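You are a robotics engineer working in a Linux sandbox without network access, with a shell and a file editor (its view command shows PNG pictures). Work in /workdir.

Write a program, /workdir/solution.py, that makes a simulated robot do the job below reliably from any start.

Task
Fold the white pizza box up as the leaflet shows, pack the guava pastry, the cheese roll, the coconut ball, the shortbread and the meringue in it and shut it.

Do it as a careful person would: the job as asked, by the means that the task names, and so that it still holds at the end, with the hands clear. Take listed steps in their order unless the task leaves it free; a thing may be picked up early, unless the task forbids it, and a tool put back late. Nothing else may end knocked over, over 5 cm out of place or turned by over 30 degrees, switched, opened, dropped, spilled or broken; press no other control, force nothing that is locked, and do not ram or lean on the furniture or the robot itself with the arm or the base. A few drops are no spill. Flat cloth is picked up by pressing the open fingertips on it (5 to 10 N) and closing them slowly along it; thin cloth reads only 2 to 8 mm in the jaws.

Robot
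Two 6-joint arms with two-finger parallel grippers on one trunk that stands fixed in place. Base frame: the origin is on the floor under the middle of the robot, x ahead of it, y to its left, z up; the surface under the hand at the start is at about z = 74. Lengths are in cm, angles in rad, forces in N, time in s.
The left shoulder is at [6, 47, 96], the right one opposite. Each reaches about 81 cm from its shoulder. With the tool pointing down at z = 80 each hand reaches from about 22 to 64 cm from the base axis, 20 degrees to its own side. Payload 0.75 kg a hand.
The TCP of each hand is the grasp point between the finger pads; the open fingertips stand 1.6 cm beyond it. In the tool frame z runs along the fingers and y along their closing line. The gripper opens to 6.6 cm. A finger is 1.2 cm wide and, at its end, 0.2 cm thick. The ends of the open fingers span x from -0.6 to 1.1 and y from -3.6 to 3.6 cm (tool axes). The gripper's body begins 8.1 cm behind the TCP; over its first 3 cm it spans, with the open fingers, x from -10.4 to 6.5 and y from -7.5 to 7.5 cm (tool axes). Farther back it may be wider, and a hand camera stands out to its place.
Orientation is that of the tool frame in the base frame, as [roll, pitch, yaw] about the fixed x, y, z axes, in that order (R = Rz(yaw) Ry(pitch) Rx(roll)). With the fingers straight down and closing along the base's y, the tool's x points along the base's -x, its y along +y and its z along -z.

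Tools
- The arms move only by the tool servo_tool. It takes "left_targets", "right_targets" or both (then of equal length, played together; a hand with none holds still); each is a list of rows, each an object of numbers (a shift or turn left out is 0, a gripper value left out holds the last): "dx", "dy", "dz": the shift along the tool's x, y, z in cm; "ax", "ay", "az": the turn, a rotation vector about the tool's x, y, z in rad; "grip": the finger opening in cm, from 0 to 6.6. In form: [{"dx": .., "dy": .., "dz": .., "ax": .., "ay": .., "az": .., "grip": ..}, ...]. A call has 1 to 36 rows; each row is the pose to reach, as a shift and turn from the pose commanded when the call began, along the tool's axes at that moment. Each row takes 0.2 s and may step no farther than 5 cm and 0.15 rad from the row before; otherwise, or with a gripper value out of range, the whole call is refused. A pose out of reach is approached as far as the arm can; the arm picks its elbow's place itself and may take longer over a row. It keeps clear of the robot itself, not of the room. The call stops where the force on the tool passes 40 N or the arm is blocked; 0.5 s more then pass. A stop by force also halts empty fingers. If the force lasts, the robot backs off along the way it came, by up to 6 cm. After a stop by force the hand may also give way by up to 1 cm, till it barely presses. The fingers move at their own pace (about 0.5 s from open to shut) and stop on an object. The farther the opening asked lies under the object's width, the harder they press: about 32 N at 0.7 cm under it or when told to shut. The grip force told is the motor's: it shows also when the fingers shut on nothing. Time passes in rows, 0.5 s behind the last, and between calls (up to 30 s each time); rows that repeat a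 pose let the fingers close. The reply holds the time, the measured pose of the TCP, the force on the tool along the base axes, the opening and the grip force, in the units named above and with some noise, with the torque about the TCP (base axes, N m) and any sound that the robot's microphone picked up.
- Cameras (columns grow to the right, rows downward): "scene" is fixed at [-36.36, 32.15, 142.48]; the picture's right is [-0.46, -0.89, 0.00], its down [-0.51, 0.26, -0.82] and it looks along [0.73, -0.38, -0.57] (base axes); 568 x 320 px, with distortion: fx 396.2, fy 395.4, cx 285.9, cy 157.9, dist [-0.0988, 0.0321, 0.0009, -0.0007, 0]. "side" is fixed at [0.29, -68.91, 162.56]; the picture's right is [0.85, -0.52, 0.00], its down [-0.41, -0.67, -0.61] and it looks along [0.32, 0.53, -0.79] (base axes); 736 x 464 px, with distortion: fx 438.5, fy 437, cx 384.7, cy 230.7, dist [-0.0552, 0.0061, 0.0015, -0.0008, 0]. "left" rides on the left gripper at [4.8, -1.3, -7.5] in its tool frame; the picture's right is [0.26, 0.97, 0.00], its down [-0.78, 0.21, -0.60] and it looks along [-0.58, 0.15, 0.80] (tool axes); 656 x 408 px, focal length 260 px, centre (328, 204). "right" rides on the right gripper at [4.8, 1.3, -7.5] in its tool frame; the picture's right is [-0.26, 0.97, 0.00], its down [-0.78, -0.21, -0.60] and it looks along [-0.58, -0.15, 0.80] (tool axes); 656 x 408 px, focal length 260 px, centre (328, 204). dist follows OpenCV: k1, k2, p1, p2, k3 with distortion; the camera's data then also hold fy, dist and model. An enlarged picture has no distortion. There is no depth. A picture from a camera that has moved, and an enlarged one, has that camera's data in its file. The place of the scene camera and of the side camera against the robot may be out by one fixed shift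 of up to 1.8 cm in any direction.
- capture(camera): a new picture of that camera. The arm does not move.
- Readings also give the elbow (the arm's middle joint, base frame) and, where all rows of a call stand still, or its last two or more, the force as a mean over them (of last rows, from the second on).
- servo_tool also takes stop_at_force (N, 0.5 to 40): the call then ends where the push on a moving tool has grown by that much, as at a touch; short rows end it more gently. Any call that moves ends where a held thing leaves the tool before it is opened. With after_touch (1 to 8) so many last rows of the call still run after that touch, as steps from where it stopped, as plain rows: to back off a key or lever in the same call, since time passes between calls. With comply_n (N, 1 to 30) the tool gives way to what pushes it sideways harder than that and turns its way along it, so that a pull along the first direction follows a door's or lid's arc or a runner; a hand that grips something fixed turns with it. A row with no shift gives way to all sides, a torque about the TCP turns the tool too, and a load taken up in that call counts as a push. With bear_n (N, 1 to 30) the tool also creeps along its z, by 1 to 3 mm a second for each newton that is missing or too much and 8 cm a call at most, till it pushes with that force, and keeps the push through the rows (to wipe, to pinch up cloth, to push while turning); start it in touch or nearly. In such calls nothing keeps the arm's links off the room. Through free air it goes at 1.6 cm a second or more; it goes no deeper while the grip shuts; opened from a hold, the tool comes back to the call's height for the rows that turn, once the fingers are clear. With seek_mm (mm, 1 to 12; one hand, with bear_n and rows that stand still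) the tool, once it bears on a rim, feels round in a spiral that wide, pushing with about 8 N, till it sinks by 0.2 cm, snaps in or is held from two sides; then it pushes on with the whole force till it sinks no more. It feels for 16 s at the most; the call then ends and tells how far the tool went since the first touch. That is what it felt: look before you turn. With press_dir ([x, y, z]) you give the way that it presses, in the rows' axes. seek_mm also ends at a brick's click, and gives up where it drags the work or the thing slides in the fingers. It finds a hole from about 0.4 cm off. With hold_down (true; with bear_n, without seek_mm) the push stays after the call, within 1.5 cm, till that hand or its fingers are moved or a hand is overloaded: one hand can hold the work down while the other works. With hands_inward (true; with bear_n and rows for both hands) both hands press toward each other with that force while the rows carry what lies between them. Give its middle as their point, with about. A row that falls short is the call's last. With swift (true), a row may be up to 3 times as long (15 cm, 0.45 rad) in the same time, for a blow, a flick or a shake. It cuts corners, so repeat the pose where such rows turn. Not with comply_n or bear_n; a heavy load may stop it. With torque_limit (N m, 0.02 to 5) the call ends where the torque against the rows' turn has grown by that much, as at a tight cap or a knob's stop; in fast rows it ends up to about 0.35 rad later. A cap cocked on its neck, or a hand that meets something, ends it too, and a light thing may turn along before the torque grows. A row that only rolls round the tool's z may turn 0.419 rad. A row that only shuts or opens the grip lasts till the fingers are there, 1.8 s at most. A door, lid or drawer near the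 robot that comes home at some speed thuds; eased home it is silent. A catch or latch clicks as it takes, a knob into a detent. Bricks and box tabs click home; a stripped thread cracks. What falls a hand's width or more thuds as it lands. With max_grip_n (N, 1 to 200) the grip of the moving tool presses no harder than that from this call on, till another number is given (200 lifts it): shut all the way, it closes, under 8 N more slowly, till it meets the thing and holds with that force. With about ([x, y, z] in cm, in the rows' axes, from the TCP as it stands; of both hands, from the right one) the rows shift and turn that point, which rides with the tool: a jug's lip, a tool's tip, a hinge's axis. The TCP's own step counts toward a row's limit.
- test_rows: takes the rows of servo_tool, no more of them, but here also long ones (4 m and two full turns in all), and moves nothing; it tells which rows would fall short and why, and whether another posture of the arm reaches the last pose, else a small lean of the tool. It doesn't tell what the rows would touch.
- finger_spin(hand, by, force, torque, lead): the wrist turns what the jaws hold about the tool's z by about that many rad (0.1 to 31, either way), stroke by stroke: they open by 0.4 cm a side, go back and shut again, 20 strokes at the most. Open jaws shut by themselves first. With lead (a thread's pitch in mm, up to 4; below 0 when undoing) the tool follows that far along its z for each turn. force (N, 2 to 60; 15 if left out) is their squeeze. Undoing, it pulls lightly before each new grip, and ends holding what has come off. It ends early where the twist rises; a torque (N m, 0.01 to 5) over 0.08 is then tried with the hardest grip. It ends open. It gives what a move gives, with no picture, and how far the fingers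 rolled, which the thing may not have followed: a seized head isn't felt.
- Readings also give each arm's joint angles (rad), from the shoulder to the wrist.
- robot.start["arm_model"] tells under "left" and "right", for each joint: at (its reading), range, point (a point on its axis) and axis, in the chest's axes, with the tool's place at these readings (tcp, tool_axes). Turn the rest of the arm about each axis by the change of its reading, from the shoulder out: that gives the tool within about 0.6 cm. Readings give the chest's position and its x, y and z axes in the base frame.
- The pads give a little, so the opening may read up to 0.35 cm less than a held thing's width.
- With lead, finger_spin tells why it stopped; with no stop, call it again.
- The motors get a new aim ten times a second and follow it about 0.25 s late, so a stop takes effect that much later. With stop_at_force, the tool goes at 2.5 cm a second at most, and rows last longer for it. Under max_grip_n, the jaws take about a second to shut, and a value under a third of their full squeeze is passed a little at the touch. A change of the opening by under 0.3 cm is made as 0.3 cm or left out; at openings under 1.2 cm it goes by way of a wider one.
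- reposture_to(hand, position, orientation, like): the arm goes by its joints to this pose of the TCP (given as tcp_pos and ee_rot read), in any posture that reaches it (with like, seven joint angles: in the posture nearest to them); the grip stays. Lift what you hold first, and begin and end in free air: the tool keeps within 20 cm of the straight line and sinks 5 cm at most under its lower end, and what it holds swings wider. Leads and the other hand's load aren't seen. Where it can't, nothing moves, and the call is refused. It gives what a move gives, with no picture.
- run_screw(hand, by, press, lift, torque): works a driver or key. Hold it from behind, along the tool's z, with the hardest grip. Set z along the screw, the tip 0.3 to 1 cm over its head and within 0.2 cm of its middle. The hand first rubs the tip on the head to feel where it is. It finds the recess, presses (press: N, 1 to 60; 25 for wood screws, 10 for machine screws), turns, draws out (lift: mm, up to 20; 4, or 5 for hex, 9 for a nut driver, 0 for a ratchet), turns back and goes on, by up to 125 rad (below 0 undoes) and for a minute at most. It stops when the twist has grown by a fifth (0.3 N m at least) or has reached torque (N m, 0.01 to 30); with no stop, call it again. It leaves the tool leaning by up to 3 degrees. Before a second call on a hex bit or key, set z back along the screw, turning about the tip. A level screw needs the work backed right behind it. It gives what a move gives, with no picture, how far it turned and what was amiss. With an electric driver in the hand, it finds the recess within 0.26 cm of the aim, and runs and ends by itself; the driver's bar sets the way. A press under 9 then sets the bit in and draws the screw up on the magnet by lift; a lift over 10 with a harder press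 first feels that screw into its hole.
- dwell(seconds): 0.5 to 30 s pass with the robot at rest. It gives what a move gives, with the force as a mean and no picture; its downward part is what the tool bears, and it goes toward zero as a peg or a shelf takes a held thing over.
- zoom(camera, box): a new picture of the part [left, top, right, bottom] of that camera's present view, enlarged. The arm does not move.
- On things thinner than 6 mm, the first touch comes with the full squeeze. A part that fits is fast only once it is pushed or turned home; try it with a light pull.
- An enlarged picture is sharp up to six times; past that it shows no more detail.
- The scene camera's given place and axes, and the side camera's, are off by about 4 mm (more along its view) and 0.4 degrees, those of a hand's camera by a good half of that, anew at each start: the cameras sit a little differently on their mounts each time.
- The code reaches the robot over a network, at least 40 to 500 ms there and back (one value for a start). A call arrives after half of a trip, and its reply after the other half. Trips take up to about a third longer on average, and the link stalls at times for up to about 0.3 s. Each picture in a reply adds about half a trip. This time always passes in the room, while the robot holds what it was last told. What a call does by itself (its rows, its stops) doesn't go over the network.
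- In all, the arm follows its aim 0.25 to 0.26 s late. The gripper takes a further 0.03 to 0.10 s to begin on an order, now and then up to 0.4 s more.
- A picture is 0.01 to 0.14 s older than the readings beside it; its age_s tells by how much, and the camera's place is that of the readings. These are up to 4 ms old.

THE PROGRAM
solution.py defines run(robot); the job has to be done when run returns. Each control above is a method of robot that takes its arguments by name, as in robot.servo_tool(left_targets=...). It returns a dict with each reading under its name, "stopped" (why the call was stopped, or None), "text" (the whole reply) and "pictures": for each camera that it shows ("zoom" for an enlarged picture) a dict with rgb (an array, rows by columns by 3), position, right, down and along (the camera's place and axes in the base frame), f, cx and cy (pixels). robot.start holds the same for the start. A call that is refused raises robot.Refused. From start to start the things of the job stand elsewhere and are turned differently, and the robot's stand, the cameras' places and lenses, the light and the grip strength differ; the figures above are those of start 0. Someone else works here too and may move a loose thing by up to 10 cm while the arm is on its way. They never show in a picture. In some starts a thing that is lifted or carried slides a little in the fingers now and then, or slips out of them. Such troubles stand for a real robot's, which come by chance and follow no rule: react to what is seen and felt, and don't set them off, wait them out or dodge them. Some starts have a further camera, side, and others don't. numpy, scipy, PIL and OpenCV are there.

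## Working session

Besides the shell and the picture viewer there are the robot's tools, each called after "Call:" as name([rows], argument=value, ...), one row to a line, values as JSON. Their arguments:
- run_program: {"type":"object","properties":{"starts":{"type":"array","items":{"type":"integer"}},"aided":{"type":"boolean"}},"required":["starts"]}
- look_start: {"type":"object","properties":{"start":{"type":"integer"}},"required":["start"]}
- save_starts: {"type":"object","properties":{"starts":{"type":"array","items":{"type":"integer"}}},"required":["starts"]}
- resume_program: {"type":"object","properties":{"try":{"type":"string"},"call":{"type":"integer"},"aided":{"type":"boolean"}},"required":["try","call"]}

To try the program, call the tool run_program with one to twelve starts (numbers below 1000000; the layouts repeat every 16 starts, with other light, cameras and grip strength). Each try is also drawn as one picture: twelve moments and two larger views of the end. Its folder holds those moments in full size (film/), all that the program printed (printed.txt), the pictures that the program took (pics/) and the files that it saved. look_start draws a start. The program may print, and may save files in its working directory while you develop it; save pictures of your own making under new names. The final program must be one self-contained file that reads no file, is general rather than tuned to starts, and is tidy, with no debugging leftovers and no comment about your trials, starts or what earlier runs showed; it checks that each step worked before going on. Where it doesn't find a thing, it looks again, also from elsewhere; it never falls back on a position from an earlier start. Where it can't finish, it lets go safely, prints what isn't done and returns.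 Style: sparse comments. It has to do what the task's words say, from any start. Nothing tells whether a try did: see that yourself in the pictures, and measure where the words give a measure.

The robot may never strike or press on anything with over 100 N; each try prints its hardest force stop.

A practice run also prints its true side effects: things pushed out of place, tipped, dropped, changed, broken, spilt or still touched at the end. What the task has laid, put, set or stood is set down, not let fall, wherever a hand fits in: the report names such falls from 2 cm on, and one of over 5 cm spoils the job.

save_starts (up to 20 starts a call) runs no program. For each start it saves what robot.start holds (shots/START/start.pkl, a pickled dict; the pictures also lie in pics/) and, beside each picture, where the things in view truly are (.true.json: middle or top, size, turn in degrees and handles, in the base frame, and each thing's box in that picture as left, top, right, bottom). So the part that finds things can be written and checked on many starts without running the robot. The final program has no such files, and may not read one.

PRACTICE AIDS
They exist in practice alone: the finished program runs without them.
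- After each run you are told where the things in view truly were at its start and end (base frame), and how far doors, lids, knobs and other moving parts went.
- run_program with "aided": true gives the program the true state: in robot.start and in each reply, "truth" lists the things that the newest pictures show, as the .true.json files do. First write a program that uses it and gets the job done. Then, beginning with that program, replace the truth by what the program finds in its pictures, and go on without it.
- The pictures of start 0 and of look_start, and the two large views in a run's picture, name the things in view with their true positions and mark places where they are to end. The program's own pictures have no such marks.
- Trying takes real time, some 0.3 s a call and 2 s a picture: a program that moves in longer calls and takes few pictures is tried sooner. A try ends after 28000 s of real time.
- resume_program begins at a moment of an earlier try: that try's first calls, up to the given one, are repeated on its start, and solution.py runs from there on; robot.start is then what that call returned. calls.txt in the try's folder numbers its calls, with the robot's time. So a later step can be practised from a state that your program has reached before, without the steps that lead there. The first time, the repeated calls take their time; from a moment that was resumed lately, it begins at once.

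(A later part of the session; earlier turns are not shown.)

```bash
cd /workdir; ls; wc -l dev/*.py
```

```text
all_scene.png
bak
dev
ed.py
exp
lay.png
lg.py
lg.sh
mont.py
pics
rl.py
runs
shots
solution.py
start0
v.png
    20 dev/an1.py
    38 dev/an2.py
    19 dev/an3.py
     9 dev/an4.py
   124 dev/arm.py
    29 dev/base0.py
   130 dev/dbg.py
    42 dev/fingerfit.py
    37 dev/fit0.py
   232 dev/fold.py
   322 dev/hands.py
    63 dev/job.py
    20 dev/lay.py
   153 dev/lid.py
   195 dev/model.py
   282 dev/pack.py
   136 dev/paint.py
    69 dev/pastry.py
   312 dev/rig.py
   178 dev/roll.py
    46 dev/scene.py
    16 dev/sheet.py
   145 dev/sim.py
    26 dev/tracing.py
    29 dev/util.py
  2672 total
```

```bash
cd /workdir; cat dev/model.py dev/arm.py
```

```text
import copy
import numpy as np
import cv2
from scipy.spatial.transform import Rotation as Rot

THICK = 0.28
UP = np.array([0.0, 0.0, 1.0])


def rv(v):
    return Rot.from_rotvec(v).as_matrix()


def rvec(R):
    return Rot.from_matrix(R).as_rotvec()


def frame(R=np.eye(3), p=(0, 0, 0)):
    T = np.eye(4)
    T[:3, :3], T[:3, 3] = R, p
    return T


def apply(T, P):
    return np.asarray(P, float) @ T[:3, :3].T + T[:3, 3]


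def both(half):
    return half + [(-x, y) for x, y in half[::-1]]


def make_panels():
    """name: (parent, point on the crease, way the panel lies from it, flat outline)"""
    p = {
        'base': (None, (0, 0), (0, 1), both([(11.15, -9.65), (11.15, 9.65)])),
        'front': ('base', (0, 9.65), (0, 1), both([(11.25, 9.65), (11.25, 14.45)])),
        'top': ('front', (0, 14.45), (0, 1), both([(10.87, 14.45), (10.85, 15.14)])),
        'inner': ('top', (0, 15.14), (0, 1), both([(10.85, 15.14), (10.55, 19.72)])),
        'back': ('base', (0, -9.65), (0, -1), both([(11.15, -14.45), (11.15, -9.65)])),
        'lid': ('back', (0, -14.45), (0, -1), both([(10.7, -32.78), (10.7, -14.45)])),
        'flap': ('lid', (0, -32.78), (0, -1), both([(9.03, -36.9), (10.22, -32.78)])),
    }
    wing = [(10.7, -32.22), (14.7, -30.7), (14.7, -19.55), (13.95, -18.0), (13.1, -16.75),
            (12.25, -15.85), (11.45, -15.3), (10.7, -15.12)]
    front_ear = [(11.45, 9.32), (15.73, 9.32), (15.73, 13.27), (14.7, 15.3), (11.45, 15.3)]
    back_ear = [(11.45, -14.95), (14.75, -14.95), (15.73, -12.95), (15.73, -9.32), (11.45, -9.32)]
    side = [(11.15, -9.38), (15.95, -9.38), (15.95, 9.38), (11.15, 9.38)]
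    for s, n in ((1, '+'), (-1, '-')):
        def put(poly):
            return [(s * x, y) for x, y in poly[::s]]
        p['side' + n] = ('base', (s * 11.15, 0), (s, 0), put(side))
        p['fear' + n] = ('side' + n, (s * 13.6, 9.32), (0, 1), put(front_ear))
        p['bear' + n] = ('side' + n, (s * 13.6, -9.32), (0, -1), put(back_ear))
        p['wing' + n] = ('lid', (s * 10.65, -23.6), (s, 0), put(wing))
    return p


PANELS = make_panels()
SLOTS = [[(s * x, y) for x, y in [(4.34, 8.75), (4.34, 9.2), (7.96, 9.2), (7.96, 8.75)][::s]]
         for s in (1, -1)]
TWISTS = {name: np.array([[0, 0, -u, 0], [0, 0, -v, 0], [u, v, 0, -u * x - v * y], [0, 0, 0, 0]])
          for name, (_, (x, y), (u, v), _) in PANELS.items()}


def family(name):
    """A panel and all that hang on it."""
    return [name] + [n for child, v in PANELS.items() if v[0] == name for n in family(child)]


def panel_frames(folds):
    """Where each panel's flat coordinates lie in the box frame, for folds in degrees."""
    F = {'base': frame(p=(0, 0, THICK / 2))}
    for name, (parent, *_) in PANELS.items():
        if parent:
            a, K = np.radians(folds.get(name, 0.0)), TWISTS[name]
            F[name] = F[parent] @ (np.eye(4) + np.sin(a) * K + (1 - np.cos(a)) * K @ K)
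    return F


def make_prisms():
    out = {}
    for name, (_, _, _, poly) in PANELS.items():
        a = np.array(poly)
        d = np.roll(a, -1, 0) - a
        n = np.c_[d[:, 1], -d[:, 0], 0 * d[:, 0]] / np.linalg.norm(d, axis=1)[:, None]
        out[name] = (np.vstack([UP, -UP, n]), np.r_[THICK / 2, THICK / 2, (n[:, :2] * a).sum(1)])
    return out


PRISMS = make_prisms()


def cast(F, eye, rays):
    """Depth, panel number and face normal where each ray meets the box."""
    depth = np.full(len(rays), np.inf)
    which = np.full(len(rays), -1)
    face = np.zeros(len(rays), int)
    normal = np.zeros((len(rays), 3))
    for k, (name, (n, d)) in enumerate(PRISMS.items()):
        n = n @ F[name][:3, :3].T
        gap = d + n @ (F[name][:3, 3] - eye)
        rate = rays @ n.T
        t = gap / np.where(abs(rate) < 1e-9, 1e-9, rate)
        entry = np.where(rate < 0, t, -np.inf)
        near, far = entry.max(1), np.where(rate >= 0, t, np.inf).min(1)
        hit = (near < far) & (near > 0) & (near < depth)
        depth[hit], which[hit], face[hit] = near[hit], k, entry.argmax(1)[hit]
        normal[hit] = n[face[hit]]
    return depth, which, face, normal


def make_samples(step=0.45):
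    names, pts, outs, slot = [], [], [], []
    polys = [(n, v[3], False) for n, v in PANELS.items()] + [('base', s, True) for s in SLOTS]
    for name, poly, is_slot in polys:
        a = np.array(poly)
        for p, q in zip(a, np.roll(a, -1, 0)):
            length = np.linalg.norm(q - p)
            n = max(1, int(length / step))
            for u in (np.arange(n) + 0.5) / n:
                names.append(name)
                pts.append([*(p + u * (q - p)), 0])
                outs.append([(q - p)[1] / length, -(q - p)[0] / length, 0])
                slot.append(is_slot)
    index = np.array([list(PANELS).index(n) for n in names])
    return index, np.array(pts), np.array(outs), np.array(slot)


S_PANEL, S_POINT, S_OUT, S_SLOT = make_samples()


class View:
    """A picture with its camera; pose is the camera's frame (right, down, along)."""

    def __init__(self, pic):
        self.rgb = np.asarray(pic['rgb'])
        self.h, self.w = self.rgb.shape[:2]
        self.K = np.array([[pic['f'], 0, pic['cx'] - 0.5],
                           [0, pic.get('fy', pic['f']), pic['cy'] - 0.5], [0, 0, 1.0]])
        self.dist = np.array(pic['dist'] if pic.get('dist') is not None else np.zeros(5), float)
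        axes = np.c_[pic['right'], pic['down'], pic['along']]
        self.pose = frame(Rot.from_matrix(axes).as_matrix(), pic['position'])

    def project(self, pose, P):
        Q = (np.asarray(P, float) - pose[:3, 3]) @ pose[:3, :3]
        z = np.maximum(Q[..., 2], 1e-3)
        x, y = Q[..., 0] / z, Q[..., 1] / z
        k1, k2, p1, p2, k3 = self.dist
        r = np.minimum(x * x + y * y, 2.0)
        g = 1 + r * (k1 + r * (k2 + r * k3))
        x, y = x * g + 2 * p1 * x * y + p2 * (r + 2 * x * x), y * g + p1 * (r + 2 * y * y) + 2 * p2 * x * y
        return np.stack([self.K[0, 2] + self.K[0, 0] * x, self.K[1, 2] + self.K[1, 1] * y], -1)

    def rays(self, pose, uv):
        xy = cv2.undistortPoints(np.asarray(uv, float).reshape(-1, 1, 2), self.K, self.dist)[:, 0]
        d = np.c_[xy, np.ones(len(xy))] @ pose[:3, :3].T
        return d / np.linalg.norm(d, axis=1)[:, None]

    def inside(self, uv, margin=2):
        return ((uv[..., 0] >= margin) & (uv[..., 0] < self.w - 1 - margin)
                & (uv[..., 1] >= margin) & (uv[..., 1] < self.h - 1 - margin))


def place_samples(F, index, local):
    M = np.array([F[n] for n in PANELS])[index]
    return np.einsum('nij,nj->ni', M[:, :3, :3], local) + M[:, :3, 3]


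def visible_edges(view, pose, folds):
    """Edge points of the faces that the camera sees: panel, flat place, pixel, normal, kind."""
    F = panel_frames(folds)
    eye = pose[:3, 3]
    facing = np.array([np.sign((eye - F[n][:3, 3]) @ F[n][:3, 2]) for n in PANELS])
    local = S_POINT + np.outer(facing[S_PANEL], UP) * THICK / 2
    P = place_samples(F, S_PANEL, local)
    uv = view.project(pose, P)
    along = view.project(pose, place_samples(F, S_PANEL, local + 0.05 * np.cross(UP, S_OUT))) - uv
    out = view.project(pose, place_samples(F, S_PANEL, local + 0.05 * S_OUT)) - uv
    n = np.c_[along[:, 1], -along[:, 0]] / (np.linalg.norm(along, axis=1)[:, None] + 1e-9)
    n *= np.sign((n * out).sum(1))[:, None]
    keep = np.flatnonzero(view.inside(uv) & ((P - eye) @ pose[:3, 2] > 2))
    if not len(keep):
        return S_PANEL[keep], local[keep], uv[keep], n[keep], keep
    _, which, face, normal = cast(F, eye, view.rays(pose, uv[keep] - 1.2 * n[keep]))
    d1, _, face1, normal1 = cast(F, eye, view.rays(pose, uv[keep] + 1.2 * n[keep]))
    d2, _, _, _ = cast(F, eye, view.rays(pose, uv[keep] + (2 + view.K[0, 0] * THICK / np.linalg.norm(P[keep] - eye, axis=1))[:, None] * n[keep]))
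    own = (which == S_PANEL[keep]) & (face < 2)
    behind = d1 - np.linalg.norm(P[keep] - eye, axis=1)
    free = np.isinf(d1) | ((face1 >= 2) & np.isinf(d2)) | S_SLOT[keep]
    step = (behind > 1.0) | (face1 >= 2)
    bend = (normal * normal1).sum(1) < 0.8
    kind = np.where(free, 0, np.where(step, 1, np.where(bend, 2, -1)))
    ok = own & (kind >= 0)
    keep = keep[ok]
    return S_PANEL[keep], local[keep], uv[keep], n[keep], kind[ok]
from model import *

TABLE = 74.0
TIP = np.array([0.3, 0.0, 1.6])
DOWN = np.diag([-1.0, 1.0, -1.0])
JOINTS = [0, 1, 3, 4, 5, 6]
STIFFNESS = 100 * np.array([74.0, 230, 222, 47, 170, 10])
MOUNT = {'left': frame(rv([-0.543, -0.418, 1.264]), [4.76, -1.258, -7.504]),
         'right': frame(rv([-0.448, -0.582, 1.760]), [4.775, 1.262, -7.464])}


def inv(T):
    return frame(T[:3, :3].T, -T[:3, :3].T @ T[:3, 3])


def gap(A, B):
    """Shift and turn that take pose A to pose B, in the outer frame's axes."""
    return np.r_[B[:3, 3] - A[:3, 3], rvec(B[:3, :3] @ A[:3, :3].T)]


def nudge(T, d):
    return frame(rv(d[3:]) @ T[:3, :3], T[:3, 3] + d[:3])


class Arm:
    """Kinematics of one arm. Poses are those of the point between the fingertips."""

    def __init__(self, side, start):
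        m = start['arm_model'][side]
        chest = frame(np.array(start['chest axes']).T, start['chest position'])
        self.side = side
        self.at = np.array(m['at'])[JOINTS]
        self.range = np.array(m['range'])[JOINTS]
        self.point = apply(chest, np.array(m['point'])[JOINTS])
        self.axis = np.array(m['axis'])[JOINTS] @ chest[:3, :3].T
        self.axis /= np.linalg.norm(self.axis, axis=1)[:, None]
        self.cross = [np.cross(np.eye(3), a) for a in self.axis]
        self.home = chest @ frame(Rot.from_matrix(np.array(m['tool_axes']).T).as_matrix(), m['tcp'])
        self.cal = np.zeros(15)
        self.band = np.radians([0.2, 0.55, 0.5, 0.25, 0.2, 0.35])
        self.bias = np.zeros(6)
        self.doubt = np.tile(np.diag(np.radians([0.4, 0.15]) ** 2), (6, 1, 1))
        self.read(start)
        self.settle()
        self.grip = self.opening

    def settle(self):
        """Take the reading as the command, as the robot does after a stop."""
        self.aim, self.sent = self.q.copy(), self.chain(self.q)[0]
        self.way, self.push, self.led = np.zeros(6), np.zeros(6), np.zeros(6)
        self.doubt[:, 0, 0] += np.radians(0.4) ** 2

    def lead(self, q, push):
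        """How far the joints' commands must lie ahead for a force and torque at the tips."""
        if not push.any():
            return np.zeros(6)
        T, J, _ = self.chain(q)
        return J.T @ np.r_[push[:3], push[3:] + np.cross(T[:3, :3] @ TIP, push[:3])] / STIFFNESS

    def chain(self, q):
        R, p = np.eye(3), np.zeros(3)
        axes, points = np.zeros((6, 3)), np.zeros((6, 3))
        for i, a in enumerate(q - self.at):
            axes[i], points[i] = R @ self.axis[i], R @ self.point[i] + p
            K = self.cross[i]
            R = R @ (np.eye(3) + np.sin(a) * K + (1 - np.cos(a)) * K @ K)
            p = points[i] - R @ self.point[i]
        T = frame(R, p) @ self.home
        return T, np.vstack([np.cross(axes, T[:3, 3] - points).T, axes.T]), points

    def invert(self, T, q, steps=12):
        for _ in range(steps):
            now, J, _ = self.chain(q)
            e = gap(now, T) * [1, 1, 1, 20, 20, 20]
            if e @ e < 1e-5:
                break
            J = J * np.array([1, 1, 1, 20, 20, 20])[:, None]
            step = np.linalg.solve(J.T @ J + 0.05 * np.eye(6), J.T @ e)
            q = q + step / max(1.0, abs(step).max() / 0.4)
        return q, np.linalg.norm(e)

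    def read(self, reply):
        s = self.side
        T = frame(Rot.from_euler('xyz', reply[s + '_ee_rot']).as_matrix(), reply[s + '_tcp_pos'])
        joints = np.array(reply[s + '_joint angles'])[JOINTS]
        self.q = (joints + self.invert(T, joints)[0]) / 2
        self.opening = reply[s + '_opening']
        self.force = np.array(reply[s + '_wrist_force'])

    def tool(self, q, cal=None):
        cal = self.cal if cal is None else cal
        return frame(p=cal[12:]) @ self.chain(q + cal[:6])[0]

    def camera(self, cal, q):
        return self.tool(q, cal) @ nudge(MOUNT[self.side], np.r_[cal[6:9], cal[9:12]])

    def pose(self, q=None):
        return self.tool(self.q if q is None else q) @ frame(p=TIP)

    def solve(self, T, q, steps=12):
        q, miss = self.invert(frame(p=-self.cal[12:]) @ T @ frame(p=-TIP), q + self.cal[:6], steps)
        return q - self.cal[:6], miss

    def allows(self, q):
        return bool((q > self.range[:, 0] + 0.04).all() and (q < self.range[:, 1] - 0.04).all() and q[2] > 0.36 and q[4] > 0.17)

    def slack(self, T):
        """About how far the wrist would lie within the arm's length."""
        return 61.5 - np.linalg.norm(T[:3, 3] - 21.6 * T[:3, 2] - self.point[1])

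    def spans(self, T):
        return self.slack(T) > 0

    def posture(self, T):
        """Joint angles for a pose with the elbow up and the wrist not flipped, or None."""
        if not self.spans(T):
            return None
        wrist = T[:3, 3] - 21.6 * T[:3, 2] - self.point[1]
        swing = np.arctan2(wrist[1], wrist[0]) * np.sign(self.axis[0][2])
        q = np.array([swing, 0.3, 1.3, 0.0, 1.5, 0.0])
        q[5] = rvec(self.pose(q)[:3, :3].T @ T[:3, :3])[2]
        q, miss = self.solve(T, q, 40)
        q[5] = (q[5] + np.pi) % (2 * np.pi) - np.pi
        return q if miss < 0.1 and self.allows(q) else None
```

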